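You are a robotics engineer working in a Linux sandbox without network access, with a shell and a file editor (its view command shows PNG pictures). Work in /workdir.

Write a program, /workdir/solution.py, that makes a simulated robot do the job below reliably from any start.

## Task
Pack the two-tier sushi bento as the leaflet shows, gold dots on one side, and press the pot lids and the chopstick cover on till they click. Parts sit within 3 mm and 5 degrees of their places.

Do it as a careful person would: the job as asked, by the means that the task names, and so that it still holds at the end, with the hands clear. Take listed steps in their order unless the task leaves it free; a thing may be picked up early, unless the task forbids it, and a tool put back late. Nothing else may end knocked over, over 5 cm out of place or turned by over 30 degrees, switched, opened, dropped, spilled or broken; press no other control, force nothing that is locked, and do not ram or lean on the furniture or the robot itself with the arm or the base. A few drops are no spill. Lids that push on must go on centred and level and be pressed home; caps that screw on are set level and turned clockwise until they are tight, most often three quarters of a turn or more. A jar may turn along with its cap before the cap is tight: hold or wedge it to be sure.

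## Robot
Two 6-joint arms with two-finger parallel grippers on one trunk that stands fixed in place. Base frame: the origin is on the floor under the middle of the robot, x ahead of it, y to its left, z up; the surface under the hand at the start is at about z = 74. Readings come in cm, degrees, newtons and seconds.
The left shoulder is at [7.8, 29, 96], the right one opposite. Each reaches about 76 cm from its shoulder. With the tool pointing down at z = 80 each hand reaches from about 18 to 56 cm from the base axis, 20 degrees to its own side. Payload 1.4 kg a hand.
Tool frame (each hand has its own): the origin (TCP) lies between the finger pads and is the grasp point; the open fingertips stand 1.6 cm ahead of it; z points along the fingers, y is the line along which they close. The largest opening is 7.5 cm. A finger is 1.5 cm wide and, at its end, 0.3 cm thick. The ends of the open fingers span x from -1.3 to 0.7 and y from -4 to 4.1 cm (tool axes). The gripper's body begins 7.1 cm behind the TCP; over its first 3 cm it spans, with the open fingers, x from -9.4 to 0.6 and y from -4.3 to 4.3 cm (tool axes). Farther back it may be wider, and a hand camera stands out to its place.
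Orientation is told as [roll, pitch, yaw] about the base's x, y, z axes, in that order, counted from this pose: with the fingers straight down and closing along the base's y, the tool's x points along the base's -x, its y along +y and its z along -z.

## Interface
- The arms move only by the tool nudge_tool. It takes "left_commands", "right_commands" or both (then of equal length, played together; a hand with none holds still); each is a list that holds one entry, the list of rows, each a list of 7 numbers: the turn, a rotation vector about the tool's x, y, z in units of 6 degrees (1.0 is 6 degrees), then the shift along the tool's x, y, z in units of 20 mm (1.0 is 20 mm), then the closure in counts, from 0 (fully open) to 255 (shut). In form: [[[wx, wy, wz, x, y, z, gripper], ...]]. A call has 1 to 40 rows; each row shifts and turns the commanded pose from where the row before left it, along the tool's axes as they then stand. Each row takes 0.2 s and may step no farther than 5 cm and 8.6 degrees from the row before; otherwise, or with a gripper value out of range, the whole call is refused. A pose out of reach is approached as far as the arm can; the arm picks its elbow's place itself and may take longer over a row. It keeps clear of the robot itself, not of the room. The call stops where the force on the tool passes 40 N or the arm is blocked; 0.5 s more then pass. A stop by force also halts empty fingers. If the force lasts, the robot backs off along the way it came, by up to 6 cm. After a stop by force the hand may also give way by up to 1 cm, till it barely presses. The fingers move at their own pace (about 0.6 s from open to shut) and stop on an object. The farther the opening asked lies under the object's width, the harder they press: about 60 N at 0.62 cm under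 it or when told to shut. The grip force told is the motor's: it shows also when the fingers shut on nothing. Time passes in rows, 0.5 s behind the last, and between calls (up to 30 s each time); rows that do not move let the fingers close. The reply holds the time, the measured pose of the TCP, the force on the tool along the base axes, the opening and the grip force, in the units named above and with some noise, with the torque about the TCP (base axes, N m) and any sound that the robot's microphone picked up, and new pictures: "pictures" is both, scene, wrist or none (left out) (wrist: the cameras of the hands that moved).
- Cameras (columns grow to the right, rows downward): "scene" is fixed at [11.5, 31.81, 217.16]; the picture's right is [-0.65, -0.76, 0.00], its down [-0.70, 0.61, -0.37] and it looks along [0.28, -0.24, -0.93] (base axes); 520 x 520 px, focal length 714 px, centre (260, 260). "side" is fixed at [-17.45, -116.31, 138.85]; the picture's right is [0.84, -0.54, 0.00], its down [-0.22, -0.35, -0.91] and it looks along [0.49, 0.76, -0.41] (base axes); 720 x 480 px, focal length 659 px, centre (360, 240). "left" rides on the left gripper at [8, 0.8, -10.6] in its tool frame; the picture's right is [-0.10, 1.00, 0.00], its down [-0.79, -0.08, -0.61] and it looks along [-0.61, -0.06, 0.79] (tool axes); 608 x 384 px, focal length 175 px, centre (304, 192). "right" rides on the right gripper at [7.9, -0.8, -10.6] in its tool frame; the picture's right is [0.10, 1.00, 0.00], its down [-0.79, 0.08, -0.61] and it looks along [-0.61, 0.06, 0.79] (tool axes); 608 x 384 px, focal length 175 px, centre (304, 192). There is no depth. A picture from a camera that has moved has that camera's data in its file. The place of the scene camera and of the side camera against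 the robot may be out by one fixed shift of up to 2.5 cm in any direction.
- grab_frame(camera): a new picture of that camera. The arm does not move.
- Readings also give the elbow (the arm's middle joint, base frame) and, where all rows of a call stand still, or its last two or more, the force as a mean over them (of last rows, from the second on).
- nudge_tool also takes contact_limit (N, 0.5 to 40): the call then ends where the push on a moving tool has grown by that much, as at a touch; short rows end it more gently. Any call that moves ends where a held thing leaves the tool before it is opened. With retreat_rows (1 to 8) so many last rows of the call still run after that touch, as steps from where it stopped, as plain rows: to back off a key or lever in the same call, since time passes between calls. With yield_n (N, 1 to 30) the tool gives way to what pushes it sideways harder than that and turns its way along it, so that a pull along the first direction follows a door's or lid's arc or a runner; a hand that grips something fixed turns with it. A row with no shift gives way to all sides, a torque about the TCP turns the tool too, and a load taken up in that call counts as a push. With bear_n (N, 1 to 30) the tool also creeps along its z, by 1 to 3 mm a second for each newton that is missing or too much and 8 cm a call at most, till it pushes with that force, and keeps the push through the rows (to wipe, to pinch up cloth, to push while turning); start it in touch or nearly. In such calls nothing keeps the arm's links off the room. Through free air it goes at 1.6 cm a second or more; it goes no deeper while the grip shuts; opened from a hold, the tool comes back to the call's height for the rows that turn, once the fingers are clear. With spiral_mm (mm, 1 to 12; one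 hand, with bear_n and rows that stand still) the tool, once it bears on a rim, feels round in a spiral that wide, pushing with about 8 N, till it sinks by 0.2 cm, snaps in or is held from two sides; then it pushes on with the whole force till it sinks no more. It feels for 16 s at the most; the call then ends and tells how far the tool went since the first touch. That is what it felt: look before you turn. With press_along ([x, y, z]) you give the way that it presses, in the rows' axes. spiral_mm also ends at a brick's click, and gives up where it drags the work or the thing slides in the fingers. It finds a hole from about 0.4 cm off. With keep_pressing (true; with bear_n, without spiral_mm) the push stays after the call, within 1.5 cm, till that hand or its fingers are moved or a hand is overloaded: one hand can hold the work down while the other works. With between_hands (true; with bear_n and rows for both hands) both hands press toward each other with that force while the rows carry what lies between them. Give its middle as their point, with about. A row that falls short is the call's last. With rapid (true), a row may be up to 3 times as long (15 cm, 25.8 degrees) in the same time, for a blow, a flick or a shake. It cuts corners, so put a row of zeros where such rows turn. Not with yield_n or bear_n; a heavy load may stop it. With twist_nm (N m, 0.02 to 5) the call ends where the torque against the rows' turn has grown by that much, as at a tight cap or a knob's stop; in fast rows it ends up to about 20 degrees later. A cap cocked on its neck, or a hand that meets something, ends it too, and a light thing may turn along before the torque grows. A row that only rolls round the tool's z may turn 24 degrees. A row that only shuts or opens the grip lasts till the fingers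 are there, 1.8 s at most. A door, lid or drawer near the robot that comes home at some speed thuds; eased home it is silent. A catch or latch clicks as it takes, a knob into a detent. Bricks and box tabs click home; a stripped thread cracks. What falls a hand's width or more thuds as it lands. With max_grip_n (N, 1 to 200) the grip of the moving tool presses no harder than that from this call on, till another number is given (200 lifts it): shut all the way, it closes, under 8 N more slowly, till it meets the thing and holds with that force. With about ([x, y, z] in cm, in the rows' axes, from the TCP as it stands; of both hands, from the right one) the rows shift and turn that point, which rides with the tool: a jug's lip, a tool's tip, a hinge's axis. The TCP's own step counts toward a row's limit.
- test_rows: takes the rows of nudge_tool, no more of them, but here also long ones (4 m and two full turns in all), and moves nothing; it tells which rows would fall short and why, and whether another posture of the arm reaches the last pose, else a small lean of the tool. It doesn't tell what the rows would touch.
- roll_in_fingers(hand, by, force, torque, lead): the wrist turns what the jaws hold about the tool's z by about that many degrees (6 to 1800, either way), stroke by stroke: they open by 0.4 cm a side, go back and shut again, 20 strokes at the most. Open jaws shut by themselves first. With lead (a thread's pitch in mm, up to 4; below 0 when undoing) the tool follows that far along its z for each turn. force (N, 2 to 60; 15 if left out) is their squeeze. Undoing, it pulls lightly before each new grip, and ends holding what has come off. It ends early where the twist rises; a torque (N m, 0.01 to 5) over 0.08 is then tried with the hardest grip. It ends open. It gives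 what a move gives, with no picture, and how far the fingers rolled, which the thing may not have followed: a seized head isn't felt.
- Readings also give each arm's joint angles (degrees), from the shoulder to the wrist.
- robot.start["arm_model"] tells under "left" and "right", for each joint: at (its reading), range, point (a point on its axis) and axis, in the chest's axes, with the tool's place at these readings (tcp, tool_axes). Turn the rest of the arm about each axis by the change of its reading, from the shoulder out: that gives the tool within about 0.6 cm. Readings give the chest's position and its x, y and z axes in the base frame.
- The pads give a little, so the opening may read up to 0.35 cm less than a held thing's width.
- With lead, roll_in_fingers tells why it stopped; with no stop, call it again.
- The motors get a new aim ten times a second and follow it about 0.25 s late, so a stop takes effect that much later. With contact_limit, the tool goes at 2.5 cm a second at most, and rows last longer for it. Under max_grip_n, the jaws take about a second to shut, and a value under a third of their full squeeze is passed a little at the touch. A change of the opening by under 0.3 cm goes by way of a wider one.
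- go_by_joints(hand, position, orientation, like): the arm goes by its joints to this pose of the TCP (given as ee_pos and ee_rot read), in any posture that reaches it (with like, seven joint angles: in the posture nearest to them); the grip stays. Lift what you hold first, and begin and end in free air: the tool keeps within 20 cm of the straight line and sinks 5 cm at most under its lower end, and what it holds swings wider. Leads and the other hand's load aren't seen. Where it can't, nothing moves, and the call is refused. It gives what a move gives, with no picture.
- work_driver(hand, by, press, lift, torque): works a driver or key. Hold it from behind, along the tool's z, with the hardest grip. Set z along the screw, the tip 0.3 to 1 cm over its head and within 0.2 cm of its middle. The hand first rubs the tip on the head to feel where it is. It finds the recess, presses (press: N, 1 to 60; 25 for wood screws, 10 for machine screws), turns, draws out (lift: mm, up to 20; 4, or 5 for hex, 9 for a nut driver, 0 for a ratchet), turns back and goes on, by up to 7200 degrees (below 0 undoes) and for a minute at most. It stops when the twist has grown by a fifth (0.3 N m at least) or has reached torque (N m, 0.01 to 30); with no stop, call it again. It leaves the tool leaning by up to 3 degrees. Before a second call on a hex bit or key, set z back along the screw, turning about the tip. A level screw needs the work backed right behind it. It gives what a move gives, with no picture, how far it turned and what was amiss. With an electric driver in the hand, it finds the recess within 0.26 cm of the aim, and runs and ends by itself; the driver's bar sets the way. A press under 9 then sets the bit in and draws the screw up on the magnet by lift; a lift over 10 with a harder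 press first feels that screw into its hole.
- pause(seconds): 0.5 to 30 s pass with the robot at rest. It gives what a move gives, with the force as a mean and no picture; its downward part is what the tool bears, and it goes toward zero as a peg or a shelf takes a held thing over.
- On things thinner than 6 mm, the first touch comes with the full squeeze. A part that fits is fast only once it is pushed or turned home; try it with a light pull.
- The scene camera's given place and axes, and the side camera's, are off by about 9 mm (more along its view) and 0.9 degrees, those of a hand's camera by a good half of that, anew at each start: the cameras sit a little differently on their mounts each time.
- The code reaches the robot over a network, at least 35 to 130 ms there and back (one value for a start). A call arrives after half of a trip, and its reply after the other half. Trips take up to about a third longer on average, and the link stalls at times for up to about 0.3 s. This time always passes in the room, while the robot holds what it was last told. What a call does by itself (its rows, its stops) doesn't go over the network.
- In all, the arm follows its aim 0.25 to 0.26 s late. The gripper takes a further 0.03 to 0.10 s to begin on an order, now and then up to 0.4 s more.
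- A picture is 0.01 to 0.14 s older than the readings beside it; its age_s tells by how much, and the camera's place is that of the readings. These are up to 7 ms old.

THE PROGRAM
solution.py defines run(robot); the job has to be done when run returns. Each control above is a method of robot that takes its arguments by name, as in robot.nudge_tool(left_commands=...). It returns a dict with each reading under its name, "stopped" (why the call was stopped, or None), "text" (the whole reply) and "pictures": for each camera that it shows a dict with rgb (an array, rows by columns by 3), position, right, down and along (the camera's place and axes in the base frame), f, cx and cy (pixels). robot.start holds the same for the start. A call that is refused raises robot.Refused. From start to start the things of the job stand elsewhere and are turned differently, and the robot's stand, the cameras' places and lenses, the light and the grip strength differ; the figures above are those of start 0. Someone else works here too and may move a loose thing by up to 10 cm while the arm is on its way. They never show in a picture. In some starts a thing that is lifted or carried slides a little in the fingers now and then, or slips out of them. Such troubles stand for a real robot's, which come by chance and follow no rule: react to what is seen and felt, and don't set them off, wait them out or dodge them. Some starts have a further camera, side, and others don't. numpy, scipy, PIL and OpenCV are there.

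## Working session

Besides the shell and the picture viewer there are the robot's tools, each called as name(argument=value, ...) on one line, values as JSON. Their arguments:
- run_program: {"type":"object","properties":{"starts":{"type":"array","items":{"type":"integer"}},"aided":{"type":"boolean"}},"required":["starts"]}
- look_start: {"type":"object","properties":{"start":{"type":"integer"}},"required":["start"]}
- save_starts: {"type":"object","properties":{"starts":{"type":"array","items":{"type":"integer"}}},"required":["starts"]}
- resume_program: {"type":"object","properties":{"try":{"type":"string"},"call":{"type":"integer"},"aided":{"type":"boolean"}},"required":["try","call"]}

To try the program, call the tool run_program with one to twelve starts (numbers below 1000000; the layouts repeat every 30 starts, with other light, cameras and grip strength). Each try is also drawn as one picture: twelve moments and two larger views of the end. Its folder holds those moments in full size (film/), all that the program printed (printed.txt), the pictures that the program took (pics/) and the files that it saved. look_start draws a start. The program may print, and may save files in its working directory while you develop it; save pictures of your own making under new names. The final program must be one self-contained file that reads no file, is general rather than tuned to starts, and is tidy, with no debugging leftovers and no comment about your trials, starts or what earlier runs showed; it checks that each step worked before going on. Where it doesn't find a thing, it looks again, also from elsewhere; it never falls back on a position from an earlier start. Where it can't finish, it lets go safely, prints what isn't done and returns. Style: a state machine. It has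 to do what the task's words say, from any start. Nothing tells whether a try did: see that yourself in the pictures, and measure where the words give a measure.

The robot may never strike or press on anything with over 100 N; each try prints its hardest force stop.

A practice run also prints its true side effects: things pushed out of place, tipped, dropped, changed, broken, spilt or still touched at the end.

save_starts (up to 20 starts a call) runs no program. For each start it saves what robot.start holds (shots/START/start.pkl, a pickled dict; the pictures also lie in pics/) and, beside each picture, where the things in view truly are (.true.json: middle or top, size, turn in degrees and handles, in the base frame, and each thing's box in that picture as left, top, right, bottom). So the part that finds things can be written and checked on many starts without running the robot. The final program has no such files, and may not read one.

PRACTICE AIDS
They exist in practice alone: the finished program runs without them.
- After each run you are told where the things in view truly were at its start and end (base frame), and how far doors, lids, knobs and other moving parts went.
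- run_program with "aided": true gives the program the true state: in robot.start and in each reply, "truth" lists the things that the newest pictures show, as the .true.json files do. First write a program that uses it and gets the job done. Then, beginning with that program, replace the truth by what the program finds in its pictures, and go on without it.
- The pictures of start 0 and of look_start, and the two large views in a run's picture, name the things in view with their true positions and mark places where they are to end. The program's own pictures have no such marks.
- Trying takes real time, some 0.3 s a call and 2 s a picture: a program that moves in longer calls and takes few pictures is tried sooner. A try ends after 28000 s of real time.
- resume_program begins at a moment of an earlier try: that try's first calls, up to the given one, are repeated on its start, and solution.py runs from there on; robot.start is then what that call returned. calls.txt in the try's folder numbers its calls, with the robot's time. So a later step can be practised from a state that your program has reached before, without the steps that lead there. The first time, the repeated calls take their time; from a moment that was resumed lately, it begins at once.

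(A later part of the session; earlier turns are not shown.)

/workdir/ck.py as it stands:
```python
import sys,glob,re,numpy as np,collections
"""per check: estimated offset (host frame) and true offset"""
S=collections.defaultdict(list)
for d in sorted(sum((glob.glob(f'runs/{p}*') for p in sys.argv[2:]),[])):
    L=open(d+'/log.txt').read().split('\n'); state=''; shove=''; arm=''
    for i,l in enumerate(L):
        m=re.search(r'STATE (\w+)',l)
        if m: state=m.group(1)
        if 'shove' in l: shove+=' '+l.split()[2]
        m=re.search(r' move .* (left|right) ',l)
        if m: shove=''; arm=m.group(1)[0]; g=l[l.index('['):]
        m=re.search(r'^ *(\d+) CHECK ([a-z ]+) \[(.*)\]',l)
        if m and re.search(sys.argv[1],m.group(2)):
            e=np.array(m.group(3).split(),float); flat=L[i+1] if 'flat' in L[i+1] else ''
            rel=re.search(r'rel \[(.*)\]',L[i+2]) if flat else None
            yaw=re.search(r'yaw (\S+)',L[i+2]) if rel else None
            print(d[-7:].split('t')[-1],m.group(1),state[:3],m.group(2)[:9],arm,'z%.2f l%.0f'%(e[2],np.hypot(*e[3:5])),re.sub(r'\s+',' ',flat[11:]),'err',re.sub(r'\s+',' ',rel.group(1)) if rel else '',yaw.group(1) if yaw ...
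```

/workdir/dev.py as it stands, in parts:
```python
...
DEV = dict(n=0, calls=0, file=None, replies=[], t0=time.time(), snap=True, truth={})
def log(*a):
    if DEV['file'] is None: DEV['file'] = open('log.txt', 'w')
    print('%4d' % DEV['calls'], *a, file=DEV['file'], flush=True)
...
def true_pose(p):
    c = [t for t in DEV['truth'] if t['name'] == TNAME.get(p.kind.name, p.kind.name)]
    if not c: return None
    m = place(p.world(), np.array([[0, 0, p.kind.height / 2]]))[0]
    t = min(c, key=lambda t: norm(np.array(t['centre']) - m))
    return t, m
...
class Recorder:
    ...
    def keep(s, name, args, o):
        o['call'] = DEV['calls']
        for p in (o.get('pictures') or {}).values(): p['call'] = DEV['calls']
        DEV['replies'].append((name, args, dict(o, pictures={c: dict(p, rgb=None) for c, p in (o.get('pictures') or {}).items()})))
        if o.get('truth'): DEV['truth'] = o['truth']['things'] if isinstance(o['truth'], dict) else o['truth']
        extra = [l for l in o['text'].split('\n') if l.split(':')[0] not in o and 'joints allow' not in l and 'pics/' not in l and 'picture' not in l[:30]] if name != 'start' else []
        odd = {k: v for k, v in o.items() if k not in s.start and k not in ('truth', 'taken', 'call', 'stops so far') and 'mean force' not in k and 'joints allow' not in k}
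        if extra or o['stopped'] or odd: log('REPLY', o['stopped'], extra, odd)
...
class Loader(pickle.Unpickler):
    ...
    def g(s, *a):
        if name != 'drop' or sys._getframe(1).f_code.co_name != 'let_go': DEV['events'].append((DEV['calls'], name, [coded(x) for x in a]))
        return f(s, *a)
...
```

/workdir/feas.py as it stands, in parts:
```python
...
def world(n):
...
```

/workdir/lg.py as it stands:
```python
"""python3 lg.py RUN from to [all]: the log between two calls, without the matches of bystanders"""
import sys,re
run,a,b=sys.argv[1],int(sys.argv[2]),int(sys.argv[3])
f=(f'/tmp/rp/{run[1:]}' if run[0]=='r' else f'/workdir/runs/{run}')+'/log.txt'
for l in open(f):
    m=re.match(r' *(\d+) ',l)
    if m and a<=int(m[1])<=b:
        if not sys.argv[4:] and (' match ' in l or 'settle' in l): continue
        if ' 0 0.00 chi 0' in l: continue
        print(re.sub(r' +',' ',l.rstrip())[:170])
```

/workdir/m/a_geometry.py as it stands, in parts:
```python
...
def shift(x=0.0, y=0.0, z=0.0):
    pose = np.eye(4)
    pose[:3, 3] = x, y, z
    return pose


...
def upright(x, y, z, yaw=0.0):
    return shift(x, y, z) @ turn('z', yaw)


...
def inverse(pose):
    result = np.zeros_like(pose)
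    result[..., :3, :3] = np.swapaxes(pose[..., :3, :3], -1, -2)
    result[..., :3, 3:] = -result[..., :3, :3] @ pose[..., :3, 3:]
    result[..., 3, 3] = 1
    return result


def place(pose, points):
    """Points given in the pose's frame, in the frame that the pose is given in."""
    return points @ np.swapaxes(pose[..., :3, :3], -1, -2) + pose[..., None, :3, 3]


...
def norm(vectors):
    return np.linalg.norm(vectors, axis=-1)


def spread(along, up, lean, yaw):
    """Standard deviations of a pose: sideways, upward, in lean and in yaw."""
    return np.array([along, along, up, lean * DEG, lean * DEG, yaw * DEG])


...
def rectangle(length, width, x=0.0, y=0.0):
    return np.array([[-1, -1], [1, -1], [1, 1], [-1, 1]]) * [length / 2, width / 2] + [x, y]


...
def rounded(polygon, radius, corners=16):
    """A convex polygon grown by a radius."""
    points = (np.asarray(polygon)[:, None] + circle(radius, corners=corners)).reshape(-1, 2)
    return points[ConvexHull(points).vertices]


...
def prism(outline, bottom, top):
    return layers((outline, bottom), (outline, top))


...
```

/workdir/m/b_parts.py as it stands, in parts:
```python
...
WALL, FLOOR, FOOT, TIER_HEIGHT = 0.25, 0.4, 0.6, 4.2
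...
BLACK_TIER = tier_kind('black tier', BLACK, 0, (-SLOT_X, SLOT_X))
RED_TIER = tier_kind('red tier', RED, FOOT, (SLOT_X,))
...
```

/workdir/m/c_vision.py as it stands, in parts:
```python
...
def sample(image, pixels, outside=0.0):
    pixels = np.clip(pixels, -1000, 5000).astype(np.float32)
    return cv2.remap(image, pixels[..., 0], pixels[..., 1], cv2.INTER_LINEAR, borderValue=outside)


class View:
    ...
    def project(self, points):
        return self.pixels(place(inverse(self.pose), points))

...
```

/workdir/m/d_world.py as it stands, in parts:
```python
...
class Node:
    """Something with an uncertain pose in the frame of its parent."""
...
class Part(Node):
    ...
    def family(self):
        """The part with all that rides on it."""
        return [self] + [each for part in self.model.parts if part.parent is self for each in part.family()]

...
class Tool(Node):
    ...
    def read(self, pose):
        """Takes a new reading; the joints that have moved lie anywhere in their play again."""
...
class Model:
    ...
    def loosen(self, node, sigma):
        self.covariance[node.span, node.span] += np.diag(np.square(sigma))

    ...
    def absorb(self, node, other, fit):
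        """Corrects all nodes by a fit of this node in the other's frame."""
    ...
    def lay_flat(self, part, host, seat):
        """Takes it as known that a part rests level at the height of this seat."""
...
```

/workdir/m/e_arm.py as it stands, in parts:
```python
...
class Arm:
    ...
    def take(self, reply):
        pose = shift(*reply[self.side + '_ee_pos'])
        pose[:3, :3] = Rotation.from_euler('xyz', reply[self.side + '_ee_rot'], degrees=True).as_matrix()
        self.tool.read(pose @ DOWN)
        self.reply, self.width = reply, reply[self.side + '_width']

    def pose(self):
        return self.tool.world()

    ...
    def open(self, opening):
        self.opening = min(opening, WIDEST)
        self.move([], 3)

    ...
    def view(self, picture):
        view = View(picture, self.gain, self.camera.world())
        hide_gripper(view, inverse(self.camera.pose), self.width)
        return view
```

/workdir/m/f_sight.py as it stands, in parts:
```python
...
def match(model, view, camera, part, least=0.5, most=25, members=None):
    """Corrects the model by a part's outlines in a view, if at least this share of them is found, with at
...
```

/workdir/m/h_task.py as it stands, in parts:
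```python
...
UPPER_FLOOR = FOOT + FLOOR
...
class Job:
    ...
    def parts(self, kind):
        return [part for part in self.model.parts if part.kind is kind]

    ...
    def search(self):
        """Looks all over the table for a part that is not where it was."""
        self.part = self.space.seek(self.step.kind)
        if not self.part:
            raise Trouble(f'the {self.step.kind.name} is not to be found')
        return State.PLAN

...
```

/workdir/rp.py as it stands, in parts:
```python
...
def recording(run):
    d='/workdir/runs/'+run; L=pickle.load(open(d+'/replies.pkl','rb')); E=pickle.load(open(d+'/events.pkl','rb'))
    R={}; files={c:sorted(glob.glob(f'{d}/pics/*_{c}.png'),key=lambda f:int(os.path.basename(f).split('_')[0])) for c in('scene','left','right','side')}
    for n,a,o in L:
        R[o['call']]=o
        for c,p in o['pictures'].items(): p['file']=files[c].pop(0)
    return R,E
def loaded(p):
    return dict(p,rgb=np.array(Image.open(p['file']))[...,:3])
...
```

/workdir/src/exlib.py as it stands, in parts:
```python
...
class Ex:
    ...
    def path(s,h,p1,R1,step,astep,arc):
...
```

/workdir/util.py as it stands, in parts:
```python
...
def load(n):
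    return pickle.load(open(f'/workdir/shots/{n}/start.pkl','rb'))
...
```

View /workdir/v/a.jpg

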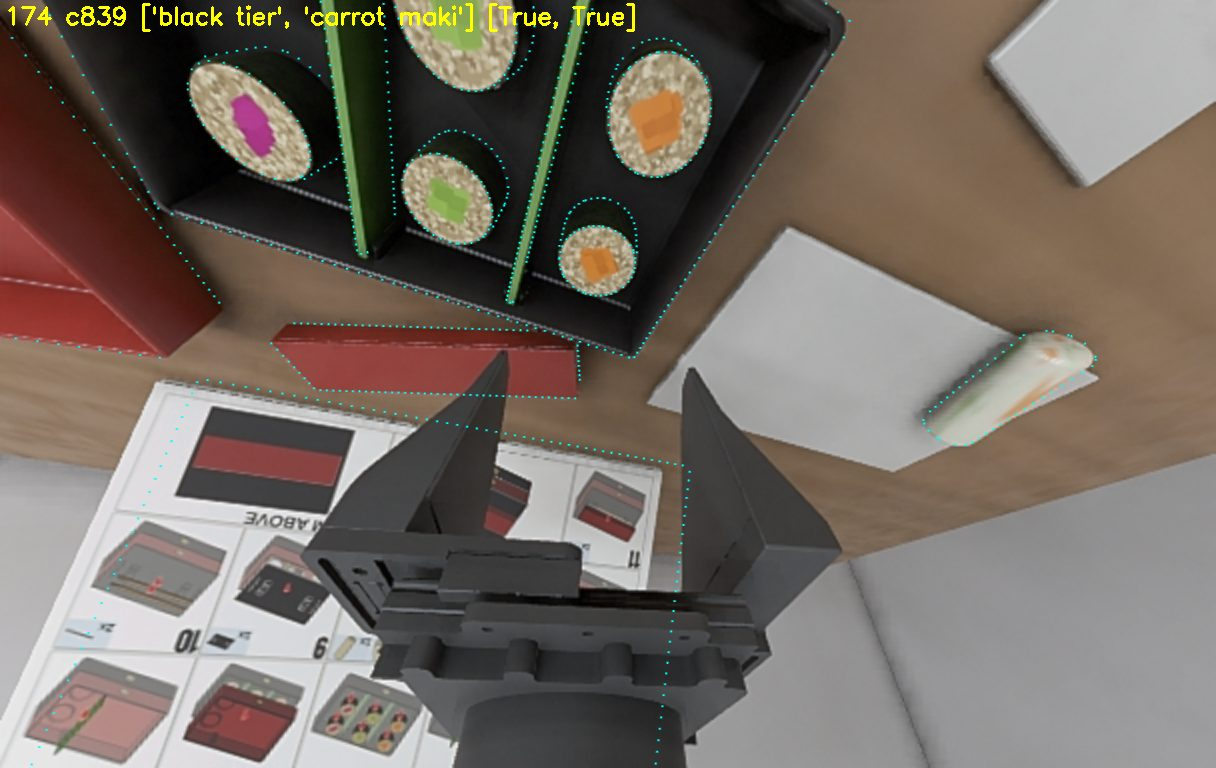

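```bash
cd /workdir && cat > one.py <<'EOF'
"""single-picture studies at CHECK looks"""
from rp import *
import re
def looks(run, pattern='maki|ball|roll'):
    R,E=recording(run); d='/workdir/runs/'+run
    DEV.update(file=open('/tmp/one.txt','w'),snap=False); DEV['robot']=None
    for l in open(d+'/log.txt'):
        m=re.match(r' *(\d+) CHECK ([a-z ]+) \[',l)
        if not m or not re.search(pattern,m[2]): continue
        c=int(m[1]); ks=sorted(glob.glob(f'{d}/k*.pkl')); k=[f for f in ks if int(os.path.basename(f)[1:5])>=c][0]
        job,_,kc=Loader(open(k,'rb')).load(); o=R[c]; side=next(iter(o['pictures'])); arm={a.side:a for a in job.space.arms}[side]; arm.take(o)
        t=o['truth']; DEV['truth']=t['things'] if isinstance(t,dict) else t
        yield c,m[2],job,arm,loaded(o['pictures'][side]),kc
def truth_world(p):
    t,_=true_pose(p); return upright(t['centre'][0],t['centre'][1],t['centre'][2]-p.kind.height/2,t['yaw'])
if __name__=='__main__':
    acc=[]
    for run in sys.argv[1:]:
        for c,name,job,arm,pic,kc in looks(run,'maki'):
            tier=job.parts(BLACK_TIER)[0]; M=[p for p in tier.family() if 'maki' in p.kind.name]
            if len(M)<6: continue
            model=job.model; model.covariance[:]=0; view=arm.view(pic)
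            T=truth_world(tier); cam=T@inverse(tier.world())@arm.camera.world()
            for p in M: p.pose=inverse(T)@truth_world(p); p.pose[2,3]=.4
            tier.pose=T; camera=Node(model,None,cam,spread(.5,.5,2,2))
            model.loosen(tier,np.full(6,1e-4))
            fit=model.fit(view,camera,tier,M,np.zeros(6),(5,3,2,2)); model.absorb(tier,camera,fit); view.pose=camera.world()
            xs,ys=np.meshgrid(np.arange(-11,11,.02),np.arange(-8,8,.02))
            px=view.project(place(T,np.stack([xs,ys,0*xs+4.2],-1))); g=np.log(sample(view.rgb,px)[...,0]+5); ok=sample(view.clear,px)>.99
            out=[]
            for ax,pos,sl in ((1,-10,slice(150,650)),(1,10,slice(150,650)),(0,-6.75,slice(150,950)),(0,6.75,slice(150,950))):
                G,K=(g[sl],ok[sl]) if ax==1 else (g[:,sl].T,ok[:,sl].T); co=xs[0] if ax==1 else ys[:,0]
                w=np.abs(co-pos)<.5; rows=K[:,w].all(1)
                if rows.sum()<100: out.append(np.nan); continue
                prof=np.exp(G[rows][:,w]).mean(0); dd=np.gradient(prof)*np.sign(pos); dd=np.clip(dd-.6*dd.max(),0,None); out.append(((co[w]*dd).sum()/dd.sum()-pos)*np.sign(pos))
            print(run[9:],c,'edges -x +x -y +y (outward)',np.array(out),'cam',(inverse(T)@camera.world())[:3,3]); acc.append(out)
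    print(np.nanmean(acc,0))
EOF
OMP_NUM_THREADS=1 python3 one.py 022_start10 022_start14 022_start19 022_start21 022_start6 | sed 's/edges.*outward)//'
```

```text
10 827  [-0.04 -0.04 -0.33 -0.17] cam [  6.18 -11.36  17.75]
10 829  [-0.07 -0.04 -0.33 -0.18] cam [  6.09 -11.42  17.63]
10 831  [-0.09 -0.     nan -0.37] cam [ 6.1  -6.09 17.68]
10 833  [-0.1  -0.09 -0.21 -0.46] cam [  1.65 -11.19  17.48]
10 835  [-0.08 -0.07   nan -0.44] cam [ 1.02 -5.62 17.74]
10 837  [-0.08 -0.16 -0.16 -0.47] cam [ -2.68 -13.77  15.48]
10 839  [-0.05 -0.11   nan -0.4 ] cam [-4.01 -5.03 17.54]
14 805  [-0.11 -0.13 -0.45 -0.25] cam [ 5.82 -9.86 17.75]
14 807  [-0.11 -0.14 -0.45 -0.4 ] cam [ 5.84 -9.82 17.59]
14 809  [-0.09 -0.09   nan -0.42] cam [ 6.12 -4.33 17.52]
14 811  [-0.01 -0.19 -0.28 -0.43] cam [ 0.96 -9.98 17.28]
14 813  [-0.06 -0.17   nan -0.45] cam [ 0.7  -4.32 17.55]
14 815  [-0.09 -0.18 -0.23 -0.46] cam [-4.46 -9.72 17.49]
14 817  [-0.01 -0.15   nan -0.45] cam [-4.96 -3.86 17.92]
19 846  [-0.13 -0.08 -0.46 -0.4 ] cam [ 7.09 -9.97 17.43]
19 848  [-0.12 -0.07 -0.46 -0.43] cam [  7.15 -10.17  17.38]
19 850  [-0.17 -0.05   nan -0.44] cam [ 7.29 -4.44 17.3 ]
19 852  [-0.1  -0.13 -0.34 -0.43] cam [ 2.56 -9.75 17.33]
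19 854  [-0.03 -0.14   nan -0.47] cam [ 1.99 -4.27 17.25]
19 856  [-0.09 -0.14 -0.17 -0.47] cam [-4.09 -5.99 18.71]
19 858  [-0.27   nan   nan -0.42] cam [-4.52 -0.07 18.36]
21 748  [-0.13 -0.11 -0.47 -0.28] cam [  7.82 -14.48  15.48]
21 750  [-0.09 -0.07 -0.48 -0.03] cam [  7.55 -11.33  17.58]
21 752  [-0.1  -0.05 -0.12 -0.43] cam [ 7.38 -5.63 17.68]
21 754  [-0.08 -0.11 -0.3  -0.07] cam [  2.58 -10.85  17.33]
21 756  [-0.11 -0.11 -0.13 -0.45] cam [ 2.32 -5.18 17.79]
21 758  [-0.06 -0.12 -0.3   0.11] cam [ -2.8  -10.33  17.31]
21 760  [-0.16 -0.19   nan -0.46] cam [-3.2  -4.87 17.69]
6 1012  [-0.18 -0.04 -0.32 -0.17] cam [ 7.87 -9.84 16.65]
6 1014  [-0.17 -0.04 -0.33 -0.19] cam [ 7.88 -9.85 16.47]
6 1016  [-0.18 -0.02   nan -0.22] cam [ 7.88 -7.24 14.46]
6 1018  [-0.14 -0.09 -0.19 -0.18] cam [ 2.59 -9.31 16.73]
6 1020  [-0.03 -0.03   nan -0.34] cam [ 2.45 -3.78 16.51]
6 1022  [-0.13 -0.05 -0.15 -0.22] cam [-2.65 -8.77 16.15]
6 1024  [-0.06   nan   nan -0.4 ] cam [-3.02 -3.22 16.66]
[-0.1  -0.1  -0.3  -0.34]
```

```bash
cd /workdir && python3 - <<'EOF'
s=open('one.py').read()
s=s.replace("            out=[]\n","""            out=[]
            im=(255*(sample(view.rgb,px).clip(0,255)/255)**.6).astype(np.uint8).copy(); cv2.rectangle(im,(50,62),(1050,737),(0,255,255),1); ims.append(im[::-1])
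""").replace("    acc=[]","    acc=[]; ims=[]")+"    cv2.imwrite('v/a.png',np.vstack([np.hstack(ims[0:2]),np.hstack(ims[5:7])])[...,::-1])\n"
open('one.py','w').write(s)
EOF
OMP_NUM_THREADS=1 python3 one.py 022_start14 >/dev/null; python3 -c "
import cv2; im=cv2.imread('/workdir/v/a.png'); cv2.imwrite('/workdir/v/a.png',cv2.resize(im,None,fx=.7,fy=.7,interpolation=cv2.INTER_AREA))"
```

```text
(no output)
```

View /workdir/v/a.png

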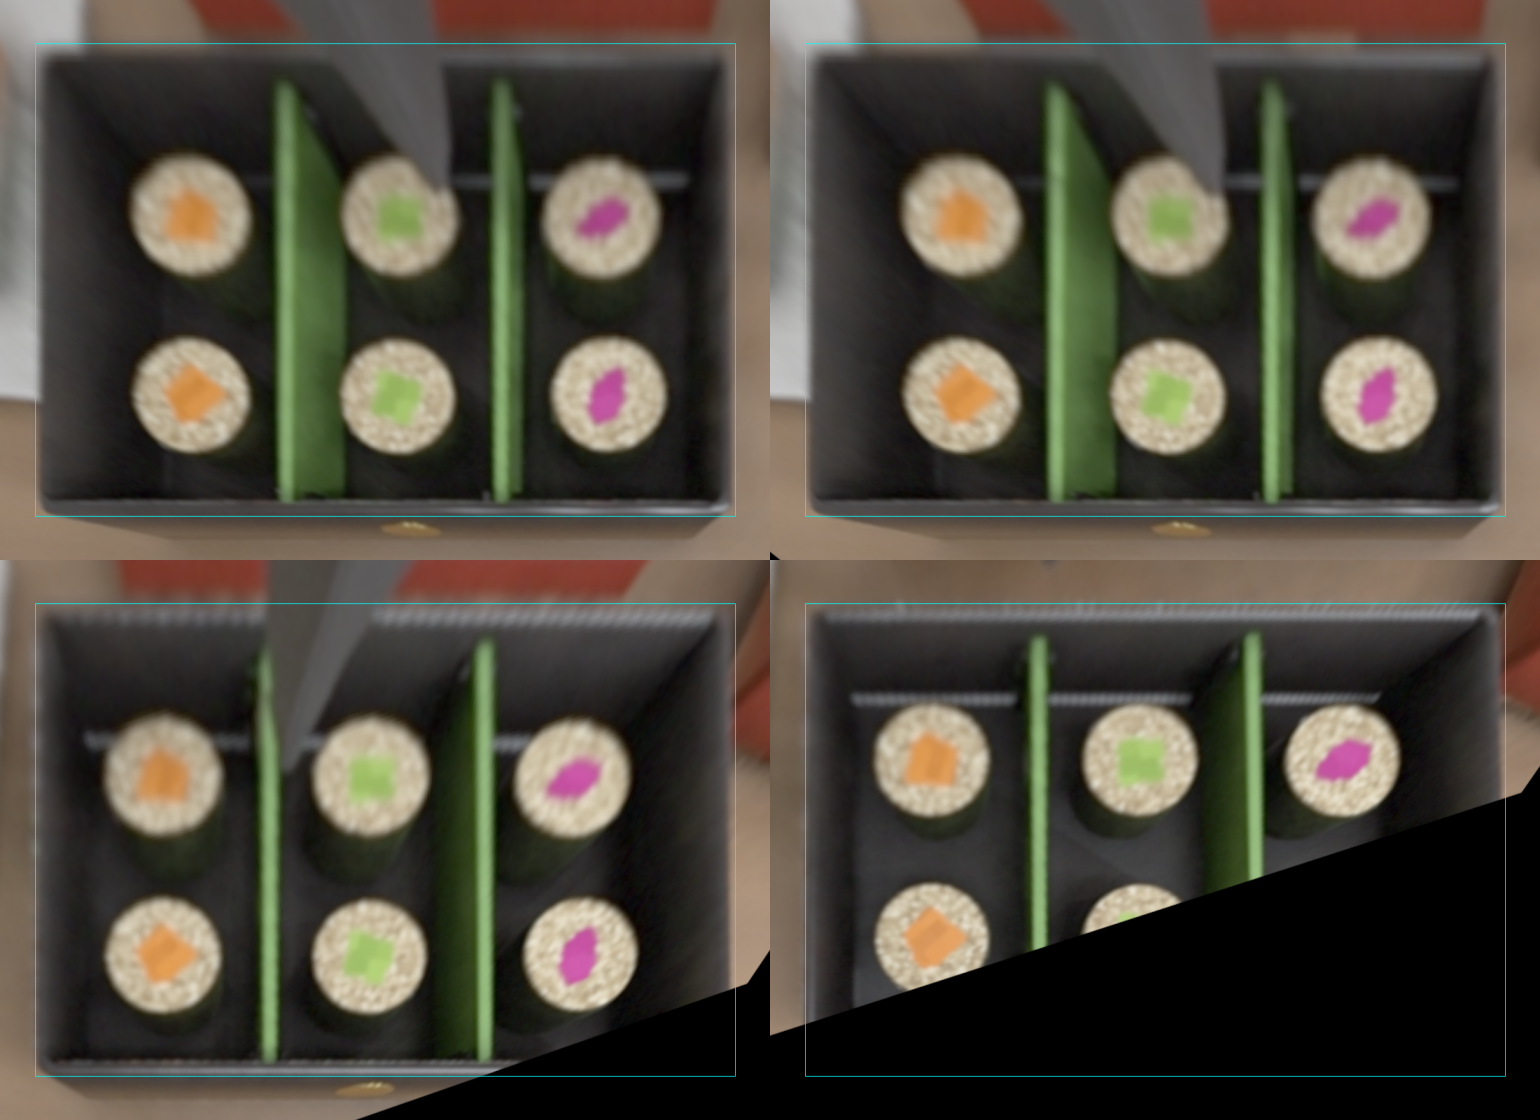

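```bash
cd /workdir && cat > cal.py <<'EOF'
from one import *
import copy
def variant(s,dz):
    for kind,base in ((BLACK_TIER,0),(RED_TIER,FOOT)):
        top=base+TIER_HEIGHT; plan=rounded(rectangle(19.8-2*s,13.3-2*s),0.1,8)
        kind.outlines[0]=kind.outlines[0]._replace(solid=prism(plan,base,top-dz),low=top-dz-.05)
V=[(0,0),(.06,0),(.12,0),(0,.12),(.05,.08)]
rows={v:[] for v in V}
for run in sys.argv[1:]:
    for c,name,job,arm,pic,kc in looks(run):
        if kc!=c and 0: continue
        model=job.model; host=job.parts(RED_TIER if 'maki' not in name else BLACK_TIER)[0]; view=arm.view(pic)
        P=[p for p in host.family() if p.kind.name==name]
        if not P: continue
        eye=arm.camera.world(); p=min(P,key=lambda p:norm(view.project(p.world()[None,:3,3])[0]-[304,100])); 
        seat=shift(z=FLOOR if 'maki' in name else UPPER_FLOOR); keep={n:n.pose.copy() for n in model.parts}
        model.covariance[:]=0; camera=Node(model,None,eye,spread(.3,.3,1,1)); model.loosen(p,spread(.2,.15,2,2)); model.loosen(host,np.full(6,1e-3)); C=model.covariance.copy()
        for v in V:
            variant(*v); model.covariance=C.copy(); camera.pose=eye
            for n in keep: n.pose=keep[n].copy()
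            a=match(model,view,camera,host); b=match(model,view,camera,p)
            if not(a and b): rows[v].append([np.nan]*9); continue
            z=(inverse(host.world())@p.world())[2,3]-seat[2,3]; model.lay_flat(p,host,seat)
            e=(inverse(host.world())@p.world())[:2,3]; t=(inverse(truth_world(host))@truth_world(p))[:2,3]
            (th,mh),(tp,mp)=true_pose(host),true_pose(p); d=(mp-tp['centre'])-(mh-th['centre'])
            rows[v].append([['maki','ball','roll'].index(name[-4:]),*t,*(host.world()[:2,:2].T@d[:2]),z,int(run.split('t')[-1]),c,0])
pickle.dump(rows,open('/tmp/cal.pkl','wb'))
for v in V:
    r=np.array(rows[v]); print(v,'failed',np.isnan(r[:,0]).sum())
    for k,n in enumerate(['maki','ball','roll']):
        m=r[r[:,0]==k]
        if not len(m): continue
        s='  %s %d mean %s sd %s z %.2f±%.2f'%(n,len(m),m[:,3:5].mean(0),m[:,3:5].std(0),m[:,5].mean(),m[:,5].std())
        if k==0: s+=' slope x %.4f y %.4f'%(np.polyfit(m[:,1],m[:,3],1)[0],np.polyfit(m[:,2],m[:,4],1)[0])
        print(s)
EOF
time OMP_NUM_THREADS=1 python3 cal.py 022_start10 022_start14 022_start19 022_start21 022_start6 022_start23 022_start0
```

```text
(0, 0) failed 0
  maki 82 mean [-0.02  0.03] sd [0.07 0.08] z -0.02±0.06 slope x 0.0088 y 0.0115
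  ball 12 mean [0.06 0.08] sd [0.04 0.04] z 0.13±0.03
  roll 8 mean [-0.03  0.02] sd [0.03 0.05] z -0.11±0.04
(0.06, 0) failed 0
  maki 82 mean [-0.02  0.02] sd [0.05 0.08] z -0.05±0.06 slope x 0.0032 y 0.0099
  ball 12 mean [0.06 0.06] sd [0.04 0.05] z 0.11±0.03
  roll 8 mean [0.   0.05] sd [0.03 0.06] z -0.16±0.04
(0.12, 0) failed 0
  maki 82 mean [-0.02  0.01] sd [0.05 0.08] z -0.09±0.06 slope x -0.0022 y 0.0092
  ball 12 mean [0.06 0.04] sd [0.04 0.08] z 0.10±0.02
  roll 8 mean [0.03 0.08] sd [0.04 0.06] z -0.22±0.03
(0, 0.12) failed 0
  maki 82 mean [-0.01 -0.01] sd [0.06 0.08] z -0.07±0.06 slope x 0.0068 y 0.0091
  ball 12 mean [0.07 0.03] sd [0.04 0.05] z 0.09±0.03
  roll 8 mean [-0.02  0.02] sd [0.03 0.06] z -0.17±0.04
(0.05, 0.08) failed 0
  maki 82 mean [-0.01 -0.01] sd [0.05 0.08] z -0.08±0.06 slope x 0.0029 y 0.0101
  ball 12 mean [0.07 0.03] sd [0.04 0.05] z 0.09±0.02
  roll 8 mean [0.   0.05] sd [0.03 0.05] z -0.19±0.04
real	1m8.291s
user	1m1.084s
sys	0m0.343s
```

```bash
cd /workdir && python3 - <<'EOF'
import pickle,numpy as np
np.set_printoptions(suppress=True,precision=2,linewidth=200)
r=np.array(pickle.load(open('/tmp/cal.pkl','rb'))[(.05,.08)]); r=r[r[:,0]==0]
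for s in np.unique(r[:,6]):
    for row in (-1,1):
        m=r[(r[:,6]==s)&(r[:,2]*row>0)]
        print(int(s),row,m[:,4],'z',m[:,5])
EOF
```

```text
0 -1 [0.11] z [-0.06]
0 1 [ 0.07 -0.04] z [-0.11 -0.12]
6 -1 [ 0.    0.01 -0.04 -0.03 -0.    0.09] z [-0.15 -0.14 -0.15 -0.14 -0.13 -0.16]
6 1 [0.04 0.1  0.1  0.07 0.05 0.08 0.06 0.11] z [-0.16 -0.17 -0.18 -0.16 -0.16 -0.17 -0.16 -0.16]
10 -1 [-0.05  0.01  0.04  0.08  0.08  0.03 -0.04] z [-0.11 -0.11 -0.1  -0.1  -0.09 -0.08 -0.07]
10 1 [0.02 0.03 0.08 0.07 0.06 0.06 0.07 0.03] z [-0.12 -0.13 -0.12 -0.11 -0.09 -0.09 -0.09 -0.09]
14 -1 [-0.15 -0.07 -0.27  0.   -0.15 -0.09 -0.04 -0.21] z [-0.   -0.04 -0.04 -0.01 -0.07 -0.07  0.06 -0.03]
14 1 [-0.04  0.08 -0.27 -0.06 -0.04 -0.02] z [-0.   -0.   -0.05 -0.   -0.03  0.  ]
19 -1 [-0.01 -0.12 -0.01 -0.01 -0.01 -0.03] z [-0.03 -0.02 -0.02 -0.03  0.01 -0.04]
19 1 [-0.12 -0.08 -0.   -0.06 -0.06 -0.06  0.    0.01] z [-0.03 -0.04 -0.06 -0.03 -0.01 -0.01 -0.04 -0.04]
21 -1 [-0.08 -0.04 -0.06 -0.19 -0.03 -0.  ] z [-0.01 -0.03 -0.01 -0.09 -0.01  0.01]
21 1 [ 0.01 -0.01 -0.02 -0.02 -0.01 -0.01] z [-0.09 -0.05 -0.08 -0.1  -0.06 -0.07]
23 -1 [-0.12  0.03 -0.07] z [-0.13 -0.11 -0.08]
23 1 [ 0.09  0.05  0.1  -0.05  0.11  0.09  0.03] z [-0.17 -0.16 -0.17 -0.14 -0.14 -0.13 -0.15]
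```

```bash
cd /workdir && python3 ck.py "divider" 022 | cut -c1-110 | sed 's/  */ /g'; python3 lg.py 022_start6 1150 1166 all | grep -v "settle\|descend\|swing\|route" | cut -c1-140 | tail -24;  python3 lg.py 022_start6 1648 1690 all | grep -v "settle\|descend\|swing\|route\|ends\|maki\|chopst\|pot\|roll\|ball" | cut -c1-140 | head -60
```

```text
0 110 CHE divider l z-0.01 l5 [-0.1 -0.01] 0.10 1.0 err -0.01 -0.19 0.04 0.2 | shove 
0 193 CHE divider l z-0.09 l5 [ 0.04 -0.11] 0.11 1.0 err 0.07 -0.19 0.04 0.1 | shove 
10 92 CHE divider r z0.16 l1 [0. 0.08] 0.08 0.6 err 0.02 0.04 0.05 0.1 | shove 
10 148 CHE divider r z0.08 l0 [-0.03 0.01] 0.03 0.4 err 0.05 0.06 0.07 1.1 | shove 
10 841 INS divider r z0.09 l0 [-0.02 0.02] 0.03 0.6 err -0.03 0.06 0.14 0.7 | shove 
10 843 INS divider r z0.05 l0 [-0. 0.01] 0.01 0.2 err 0.01 -0.04 0.09 0.2 | shove 
10 963 CHE divider r z0.16 l1 [0.09 0.04] 0.09 0.3 err -0.02 0.09 0.06 0.3 | shove 
10 1593 INS divider r z0.13 l1 [0.09 0.04] 0.10 0.5 err -0.03 -0.02 0.16 -0.0 | shove 
14 97 CHE divider r z0.16 l2 [0.01 0. ] 0.01 0.4 err -0.05 -0.03 0.07 0.2 | shove 
14 148 CHE divider r z0.02 l0 [0.09 0.04] 0.10 0.2 err 0.15 0.09 0.05 -0.1 | shove 
14 819 INS divider r z0.06 l1 [ 0.02 -0.02] 0.03 0.5 err 0.11 0.04 0.1 -0.4 | shove 
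14 821 INS divider r z0.05 l1 [ 0.03 -0.05] 0.06 0.5 err -0.04 -0.08 0.11 -0.2 | shove 
14 942 CHE divider r z0.10 l2 [0.04 0.03] 0.05 0.3 err -0.14 -0.01 0.07 -0.0 | shove 
14 1453 INS divider r z0.09 l0 [0.05 0.02] 0.05 0.2 err -0.02 -0.01 0.12 0.2 | shove 
19 95 CHE divider r z0.23 l4 [ 0.02 -0.2 ] 0.20 1.2 err -0.06 -0.28 0.05 0.5 | shove 
19 153 CHE divider r z0.14 l5 [ 0.04 -0.16] 0.17 1.6 err 0.03 -0.05 0.04 0.5 | shove 
19 860 INS divider r z0.16 l0 [ 0.02 -0.03] 0.04 0.5 err -0.08 0.01 0.2 0.2 | shove 
19 862 INS divider r z0.19 l5 [ 0.03 -0.2 ] 0.20 1.2 err 0.02 -0.28 0.04 -0.0 | shove 
19 981 CHE divider r z0.16 l2 [0.04 0.14] 0.15 0.5 err -0.07 0.08 0.07 0.0 | shove 
21 94 CHE divider r z0.23 l2 [ 0.08 -0.09] 0.12 1.7 err -0.05 -0.14 0.08 2.3 | shove 
21 157 CHE divider r z0.23 l5 [-0.06 -0.17] 0.18 1.2 err -0.17 -0.16 0.03 0.3 | shove 
21 762 INS divider r z0.16 l0 [ 0.06 -0.01] 0.06 0.5 err -0.01 0. 0.18 0.2 | shove 
21 764 INS divider r z-0.01 l3 [0.06 0.12] 0.14 0.5 err -0.05 -0.03 0.08 0.2 | shove 
21 874 CHE divider r z0.19 l1 [0. 0.12] 0.12 0.4 err -0.01 0.08 0.05 0.7 | shove 
23 141 CHE divider l z0.08 l1 [-0.09 -0.18] 0.20 0.1 err 0.05 -0.29 0.05 0.6 | shove 
23 199 CHE divider l z-0.17 l2 [ 0.05 -0.23] 0.24 0.2 err 0.19 -0.23 0.04 0.8 | shove 
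6 123 CHE divider r z0.02 l5 [ 0.08 -0.09] 0.12 1.3 err 0.23 -0.14 0.05 0.4 | shove 
6 311 CHE divider r z0.14 l1 [-0.03 0.02] 0.04 0.3 err 0.03 0.05 0.06 -0.1 | shove 
6 1026 INS divider r z0.05 l0 [0.05 0.05] 0.07 0.3 err 0.14 0.08 0.1 -0.4 | shove 
6 1028 INS divider r z0.05 l0 [0.06 0.01] 0.06 0.6 err 0.17 -0.03 0.1 0.0 | shove 
6 1165 CHE divider r z-0.00 l4 [0.2 0.01] 0.20 2.1 err 0.1 -0.14 0.05 2.0 | shove 
6 1649 INS divider r z0.12 l6 [ 0.45 -0.01] 0.45 4.0 err 0.42 -0.09 0.11 -0.1 | shove 
1159 match divider 31 0.91 chi 0 blur 2.0 [-0. -0.01 0. -0.12 -0.04 0.02]
1159 match red tier 208 0.99 chi 1 blur 2.5 [-0.01 0.04 0.02 0.03 -0.09 -0.06]
1159 match black tier 20 0.99 chi 0 blur 1.0 [ 0.04 0.02 -0. 0. -0. 0.1 ]
1159 match lid 9 1.00 chi 0 blur 0.7 [ 0.01 0.02 -0. 0.01 -0.01 -0.05]
1159 snap 232 ['divider', 'red tier'] [True, True]
1159 TRUTH divider [ 0.01 -0.29 0.01] yaw 0.2 lean 0.3/0 rel [ 0.03 -0.08 -0.01]
1159 TRUTH red tier [-0.01 -0.21 0.02] yaw 0.3 lean 0.1/0
1159 seated? [0. 0.] [ 0.14 0.05 -0.06 0.18 -0.4 -0.06] 0
1159 STATE RELEASE 20 divider real 1223
1163 STATE CHECK 20 divider real 1226
1165 match red tier 117 0.99 chi 0 blur 2.0 [ 0.06 -0.01 0.04 -0.02 -0.03 -0.02]
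1165 match divider 93 0.65 chi 4 blur 2.3 [ 0.03 0.03 0.04 3.32 -1.05 1.67]
1165 match chopstick cover 70 0.96 chi 1 blur 0.6 [-0.01 0.04 -0.05 0.08 -0.02 -0.03]
1165 snap 233 ['red tier', 'divider'] [True, True]
1165 TRUTH red tier [ 0.01 -0.21 0.02] yaw 0.3 lean 0.1/0 rel [-0.04 0.13 -0.04]
1165 TRUTH divider [ 0.05 -0.34 0.06] yaw 1.9 lean 3.8/0
1165 CHECK divider [ 0.18 0.08 -0. 3.46 -1.5 1.62]
1165 flat [0.2 0.01] 0.20 2.1
1165 TRUTH divider [ 0.1 -0.35 0.08] yaw 2.0 lean 1.2/0 rel [ 0.1 -0.14 0.05]
1165 TRUTH red tier [ 0. -0.21 0.03] yaw 0.3 lean 0.1/0
1165 STATE CHOOSE 20 divider real 1228
1165 STATE LOCATE 20 chilli pot real 1228
1649 match red tier 114 0.97 chi 0 blur 2.0 [ 0.02 -0.01 0.01 -0.03 -0.02 0.01]
1649 match divider 99 0.89 chi 1 blur 0.5 [-0. 0. 0. -0.01 -0.03 -0.26]
1649 snap 323 ['red tier', 'divider'] [True, True]
1649 TRUTH red tier [-0.03 -0.24 0.06] yaw -0.3 lean 0.1/0 rel [-0.44 0.07 -0.15]
1649 TRUTH divider [ 0.42 -0.31 0.21] yaw -0.1 lean 5.7/0
1649 CHECK divider [0.48 0.06 0.12 5.39 1.27 0.19]
1649 flat [ 0.45 -0.01] 0.45 4.0
1649 TRUTH divider [ 0.39 -0.34 0.17] yaw -0.1 lean 4.1/0 rel [ 0.42 -0.09 0.11]
1649 TRUTH red tier [-0.03 -0.25 0.06] yaw -0.3 lean 0.1/0
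1649 STATE LOCATE 20 divider real 1700
1651 match divider 92 0.91 chi 1 blur 1.3 [ 0.06 -0. 0. 0.18 -0.09 -0.11]
1651 match red tier 112 0.98 chi 3 blur 0.7 [ 0.03 -0.08 0.01 -0.12 -0.06 -0.05]
1651 snap 324 ['divider'] [True]
1651 TRUTH divider [ 0.45 -0.31 0.17] yaw -0.1 lean 4.3/0
1651 STATE PLAN 20 divider real 1702
1651 move divider right 5.1 red tier [ -0.25 0. 2.94 0. -24.87 0. ]
1651 STATE APPROACH 20 divider real 1702
1653 match divider 75 0.61 chi 1 blur 2.4 [-0.07 0.25 -0.03 0.15 0.05 0.03]
1653 match lid 12 0.92 chi 1 blur 0.9 [-0. -0.11 0.03 -0.16 -0.01 0. ]
1653 match red tier 175 0.95 chi 25 blur 1.1 [ 0.22 0.12 0.04 0.21 -0.33 -0.11]
1653 match red tier 500 0.84 chi 1 blur 4.6 [ 0.28 0.13 0.03 0.23 -0.11 -0.13]
1653 snap 325 ['divider'] [True]
1653 TRUTH divider [ 0.44 -0.5 0.1 ] yaw 0.1 lean 4.1/0
1657 match divider 75 0.71 chi 1 blur 2.4 [-0.08 0.13 -0.06 0.22 0.12 0.17]
1657 match black tier 17 0.94 chi 1 blur 1.7 [ 0.12 0.17 0.03 0.14 -0.02 0.16]
1657 match lid 10 0.90 chi 1 blur 0.9 [-0.02 -0.09 0.03 -0.1 0.03 0.08]
1657 match red tier 197 0.99 chi 3 blur 1.1 [-0.04 0.11 0.06 0.14 0.11 -0.18]
1657 snap 326 ['divider'] [True]
1657 TRUTH divider [ 0.43 -0.5 0.1 ] yaw 0.1 lean 4.3/0
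1663 STATE GRASP 20 divider real 1711
1664 match divider 59 0.36 chi 7 blur 2.8 [-0.03 0.31 -0.01 -0.12 -0.03 1.48]
1664 match red tier 494 0.83 chi 1 blur 5.4 [-0.24 0.02 0.07 0.17 0.23 0.16]
1664 match divider 60 0.24 chi 1 blur 0.6 [-0.01 0.01 -0. 0.08 -0.01 0.26]
1664 match divider 50 0.68 chi 1 blur 5.8 [-0.07 0.39 -0.02 2.19 -0.01 -0.01]
1664 match black tier 22 1.00 chi 0 blur 0.7 [ 0.04 0. -0. 0. -0. -0.19]
1664 match lid 8 0.75 chi 0 blur 1.1 [-0. -0. 0. -0. 0. 0.01]
1664 match red tier 209 0.97 chi 1 blur 0.1 [-0. -0. -0. -0.01 -0.01 -0.01]
1664 snap 327 ['divider'] [True]
1664 TRUTH divider [ 0.28 -0.05 0.11] yaw 0.2 lean 6.5/0
1668 width 0.22 0.3 55.1 [-0.11 -0.19 -0.02 0.26 -0.5 -0.13]
1672 match divider 43 0.72 chi 1 blur 4.4 [-0.16 0.01 -0.05 -0.3 -0.88 -0.08]
1672 match black tier 19 1.00 chi 2 blur 2.2 [-0.13 0.2 0.12 0.29 0.12 -0.04]
1672 match lid 8 1.00 chi 0 blur 1.1 [-0. 0.04 -0.01 0.02 -0.03 -0.09]
1672 match red tier 202 0.05 chi 0 blur 0.8 [-0.02 0.01 -0.02 0.01 -0.02 0.16]
1672 snap 328 ['divider'] [True]
1672 TRUTH divider [ 0.01 -0.29 -0.06] yaw 0.1 lean 5.6/6
1672 in hand [ 0.32 0.03 -0.02 0.3 -0.44 -0.04]
1672 STATE CARRY 20 divider real 1723
1674 STATE SET_DOWN 20 divider real 1728
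1675 match divider 53 0.62 chi 0 blur 3.6 [ 0.01 -0. -0. -0.08 -0.09 0.02]
1675 match red tier 187 0.41 chi 8 blur 2.3 [-0.53 0.07 0.21 0.39 0.08 1.26]
1675 match red tier 417 0.30 chi 1 blur 4.4 [-0.25 0.19 -0.03 0.03 -0.09 0.88]
1675 match red tier 418 0.26 chi 0 blur 14.2 [-0.26 0.19 -0.05 -0.04 -0.05 0.92]
1675 match red tier 417 0.28 chi 0 blur 37.5 [-0.26 0.19 -0.04 -0. -0.05 0.95]
1675 match red tier 389 0.27 chi 8 blur 4.8 [-0.02 -0.05 0.27 -1.38 -5.05 -0.31]
1675 match red tier 385 0.27 chi 7 blur 14.4 [-0.04 0. 0.23 -0.95 -4.99 -0.38]
1675 match red tier 386 0.27 chi 7 blur 37.5 [-0.03 -0.02 0.23 -0.99 -5.06 -0.45]
1675 match black tier 16 1.00 chi 1 blur 2.1 [-0.15 0.17 0.1 0.24 0.13 -0.09]
1675 match lid 18 0.89 chi 0 blur 1.0 [-0. -0.06 0.02 -0.03 0.04 0.12]
1675 snap 329 ['divider', 'red tier'] [True, False]
```

```bash
cd /workdir && python3 lg.py 022_start19 1085 1135 all | grep -v "settle\|descend\|swing\|route\|ends\|maki\|chopst\|roll\|ball\|divider" | cut -c1-140 | head -70
```

```text
1085 match peanut pot 38 0.97 chi 2 blur 1.4 [-0.02 0.02 -0.11 -0.89 0.38 0.09]
1085 match red tier 67 0.99 chi 0 blur 1.4 [-0.01 0.01 0.01 0.01 0.01 -0.07]
1085 match chilli pot 49 0.74 chi 0 blur 0.6 [ 0.03 0.01 0. -0.01 -0.05 0.03]
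1085 snap 215 ['peanut pot', 'red tier'] [True, True]
1085 TRUTH peanut pot [ 0.08 -0.43 0.07] yaw -0.0 lean 1.0/3 rel [-0.03 0. 0.07]
1085 TRUTH red tier [ 0.11 -0.44 -0. ] yaw -0.2 lean 0.0/0
1085 seated? [0. 0.] [-0.04 0.09 0.17 -0.91 0.38 0. ] 0
1085 STATE RELEASE 20 peanut pot real 1171
1089 STATE CHECK 20 peanut pot real 1174
1091 match red tier 142 0.98 chi 1 blur 1.5 [ 0.08 -0.16 -0.04 -0.2 -0.01 0.19]
1091 match peanut pot 55 0.93 chi 0 blur 1.8 [ 0.02 -0.11 -0. -0.06 -0.33 0.06]
1091 match lid 51 0.85 chi 0 blur 0.7 [ 0.01 -0.04 -0.01 -0.05 -0.01 -0.02]
1091 snap 216 ['red tier', 'peanut pot'] [True, True]
1091 TRUTH red tier [ 0.08 -0.45 -0. ] yaw -0.0 lean 0.0/0 rel [-0.05 0.02 -0.17]
1091 TRUTH peanut pot [ 0.13 -0.48 0.16] yaw -0.0 lean 1.0/0
1091 CHECK peanut pot [-0.04 0.02 0.16 -0.98 0.07 -0. ]
1091 flat [ 0.02 -0.02] 0.02 0.1
1091 TRUTH peanut pot [ 0.16 -0.47 0.01] yaw -0.0 lean 0.1/0 rel [ 0.08 -0.01 0.01]
1091 TRUTH red tier [ 0.08 -0.45 -0. ] yaw -0.0 lean 0.0/0
1091 STATE CHOOSE 20 peanut pot real 1177
1091 STATE LOCATE 20 pot lid real 1177
1093 match pot lid 30 0.27 chi 0 blur 9.2 [ 0.01 -0.47 -0. -0.01 0.01 1.04]
1093 match pot lid 30 0.24 chi 0 blur 10.0 [ 0.01 -0.36 0.03 0.41 -0.04 1.62]
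1093 match pot lid 30 0.30 chi 0 blur 16.4 [-0.04 -0.17 0. 3.29 3.66 8.83]
1093 match pot lid 30 0.37 chi 1 blur 37.0 [-0.05 -0.23 -0.01 -1.91 10.99 2.02]
1093 match red tier 58 0.69 chi 1 blur 1.5 [-0.01 -0.03 0.03 0.13 0.09 -0.36]
1093 snap 217 ['pot lid'] [False]
1093 TROUBLE the pot lid is not where it was
1093 STATE RECOVER 20 pot lid real 1180
1096 match black tier 7 0.55 chi 0 blur 0.9 [-0.02 0.02 0. -0.05 -0.02 -0.1 ]
1096 match lid 54 0.96 chi 0 blur 0.8 [-0. 0. -0. -0.03 0. -0.01]
1096 found pot lid [ 0.51 64.04 -47.84 0. ]
1096 STATE CHOOSE 20 pot lid real 1186
1096 STATE LOCATE 20 pot lid real 1186
1099 match pot lid 10 0.50 chi 1 blur 8.4 [ 0.66 0.44 0.04 -0.02 -0.06 0.18]
1099 snap 218 ['pot lid'] [None]
1101 match pot lid 9 0.78 chi 0 blur 8.3 [ 0.64 0.34 0.03 -0.01 -0.04 0.51]
1101 snap 219 ['pot lid'] [None]
1103 match pot lid 14 0.51 chi 0 blur 8.5 [ 0.25 0.31 0.03 -0.02 -0.05 0.11]
1103 snap 220 ['pot lid'] [None]
1105 match pot lid 8 0.75 chi 1 blur 8.3 [ 0.88 0.63 0.04 -0.02 -0.06 -0.26]
1105 snap 221 ['pot lid'] [None]
1107 match pot lid 10 0.51 chi 0 blur 8.7 [ 0.38 0.26 0.02 -0.01 -0.03 0.09]
1107 snap 222 ['pot lid'] [None]
1109 match pot lid 11 0.55 chi 0 blur 8.1 [ 0.5 0.27 0.02 0. -0.03 -0.16]
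1109 snap 223 ['pot lid'] [None]
1111 match pot lid 8 0.50 chi 1 blur 8.3 [ 0.84 0.86 0.04 0. -0.07 -0.25]
1111 snap 224 ['pot lid'] [None]
1111 TROUBLE the pot lid is not where it was
1111 STATE RECOVER 20 pot lid real 1206
1114 match black tier 7 0.66 chi 0 blur 0.8 [-0.02 0.03 0. -0.05 -0.02 -0.09]
1114 match lid 54 0.95 chi 0 blur 0.8 [-0. 0. -0. -0.01 -0.01 -0. ]
1114 found pot lid [ 0.51 64.04 -47.84 0. ]
1114 STATE CHOOSE 20 pot lid real 1212
1114 STATE LOCATE 20 pot lid real 1212
1117 match pot lid 8 0.75 chi 1 blur 8.5 [ 1.15 0.33 0.05 -0.02 -0.08 -0.04]
1117 snap 225 ['pot lid'] [None]
1119 match pot lid 9 0.78 chi 0 blur 8.3 [ 0.56 0.39 0.02 -0.01 -0.03 0.51]
1119 snap 226 ['pot lid'] [None]
1121 match pot lid 9 0.67 chi 1 blur 8.6 [ 1.2 0.1 0.08 -0.04 -0.12 0.16]
1121 snap 227 ['pot lid'] [None]
1123 match pot lid 9 0.67 chi 1 blur 8.3 [ 0.72 0.61 0.03 -0.01 -0.05 -0.28]
1123 snap 228 ['pot lid'] [None]
1125 match pot lid 15 0.34 chi 0 blur 8.7 [-0.05 0.51 0.09 -0.02 -0.11 0.22]
1125 match pot lid 16 0.51 chi 2 blur 9.5 [-0.24 0.55 0.45 -0.81 -0.31 0.73]
1125 match pot lid 8 0.77 chi 1 blur 15.2 [ 1.51 -0.24 0.09 -8.42 4.84 2.3 ]
1125 match pot lid 8 0.75 chi 1 blur 34.0 [ 1.46 -0.27 0.02 -9.97 1.44 0.97]
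1125 snap 229 ['pot lid'] [False]
1125 TROUBLE the pot lid is not where it was
1125 STATE RECOVER 20 pot lid real 1226
```

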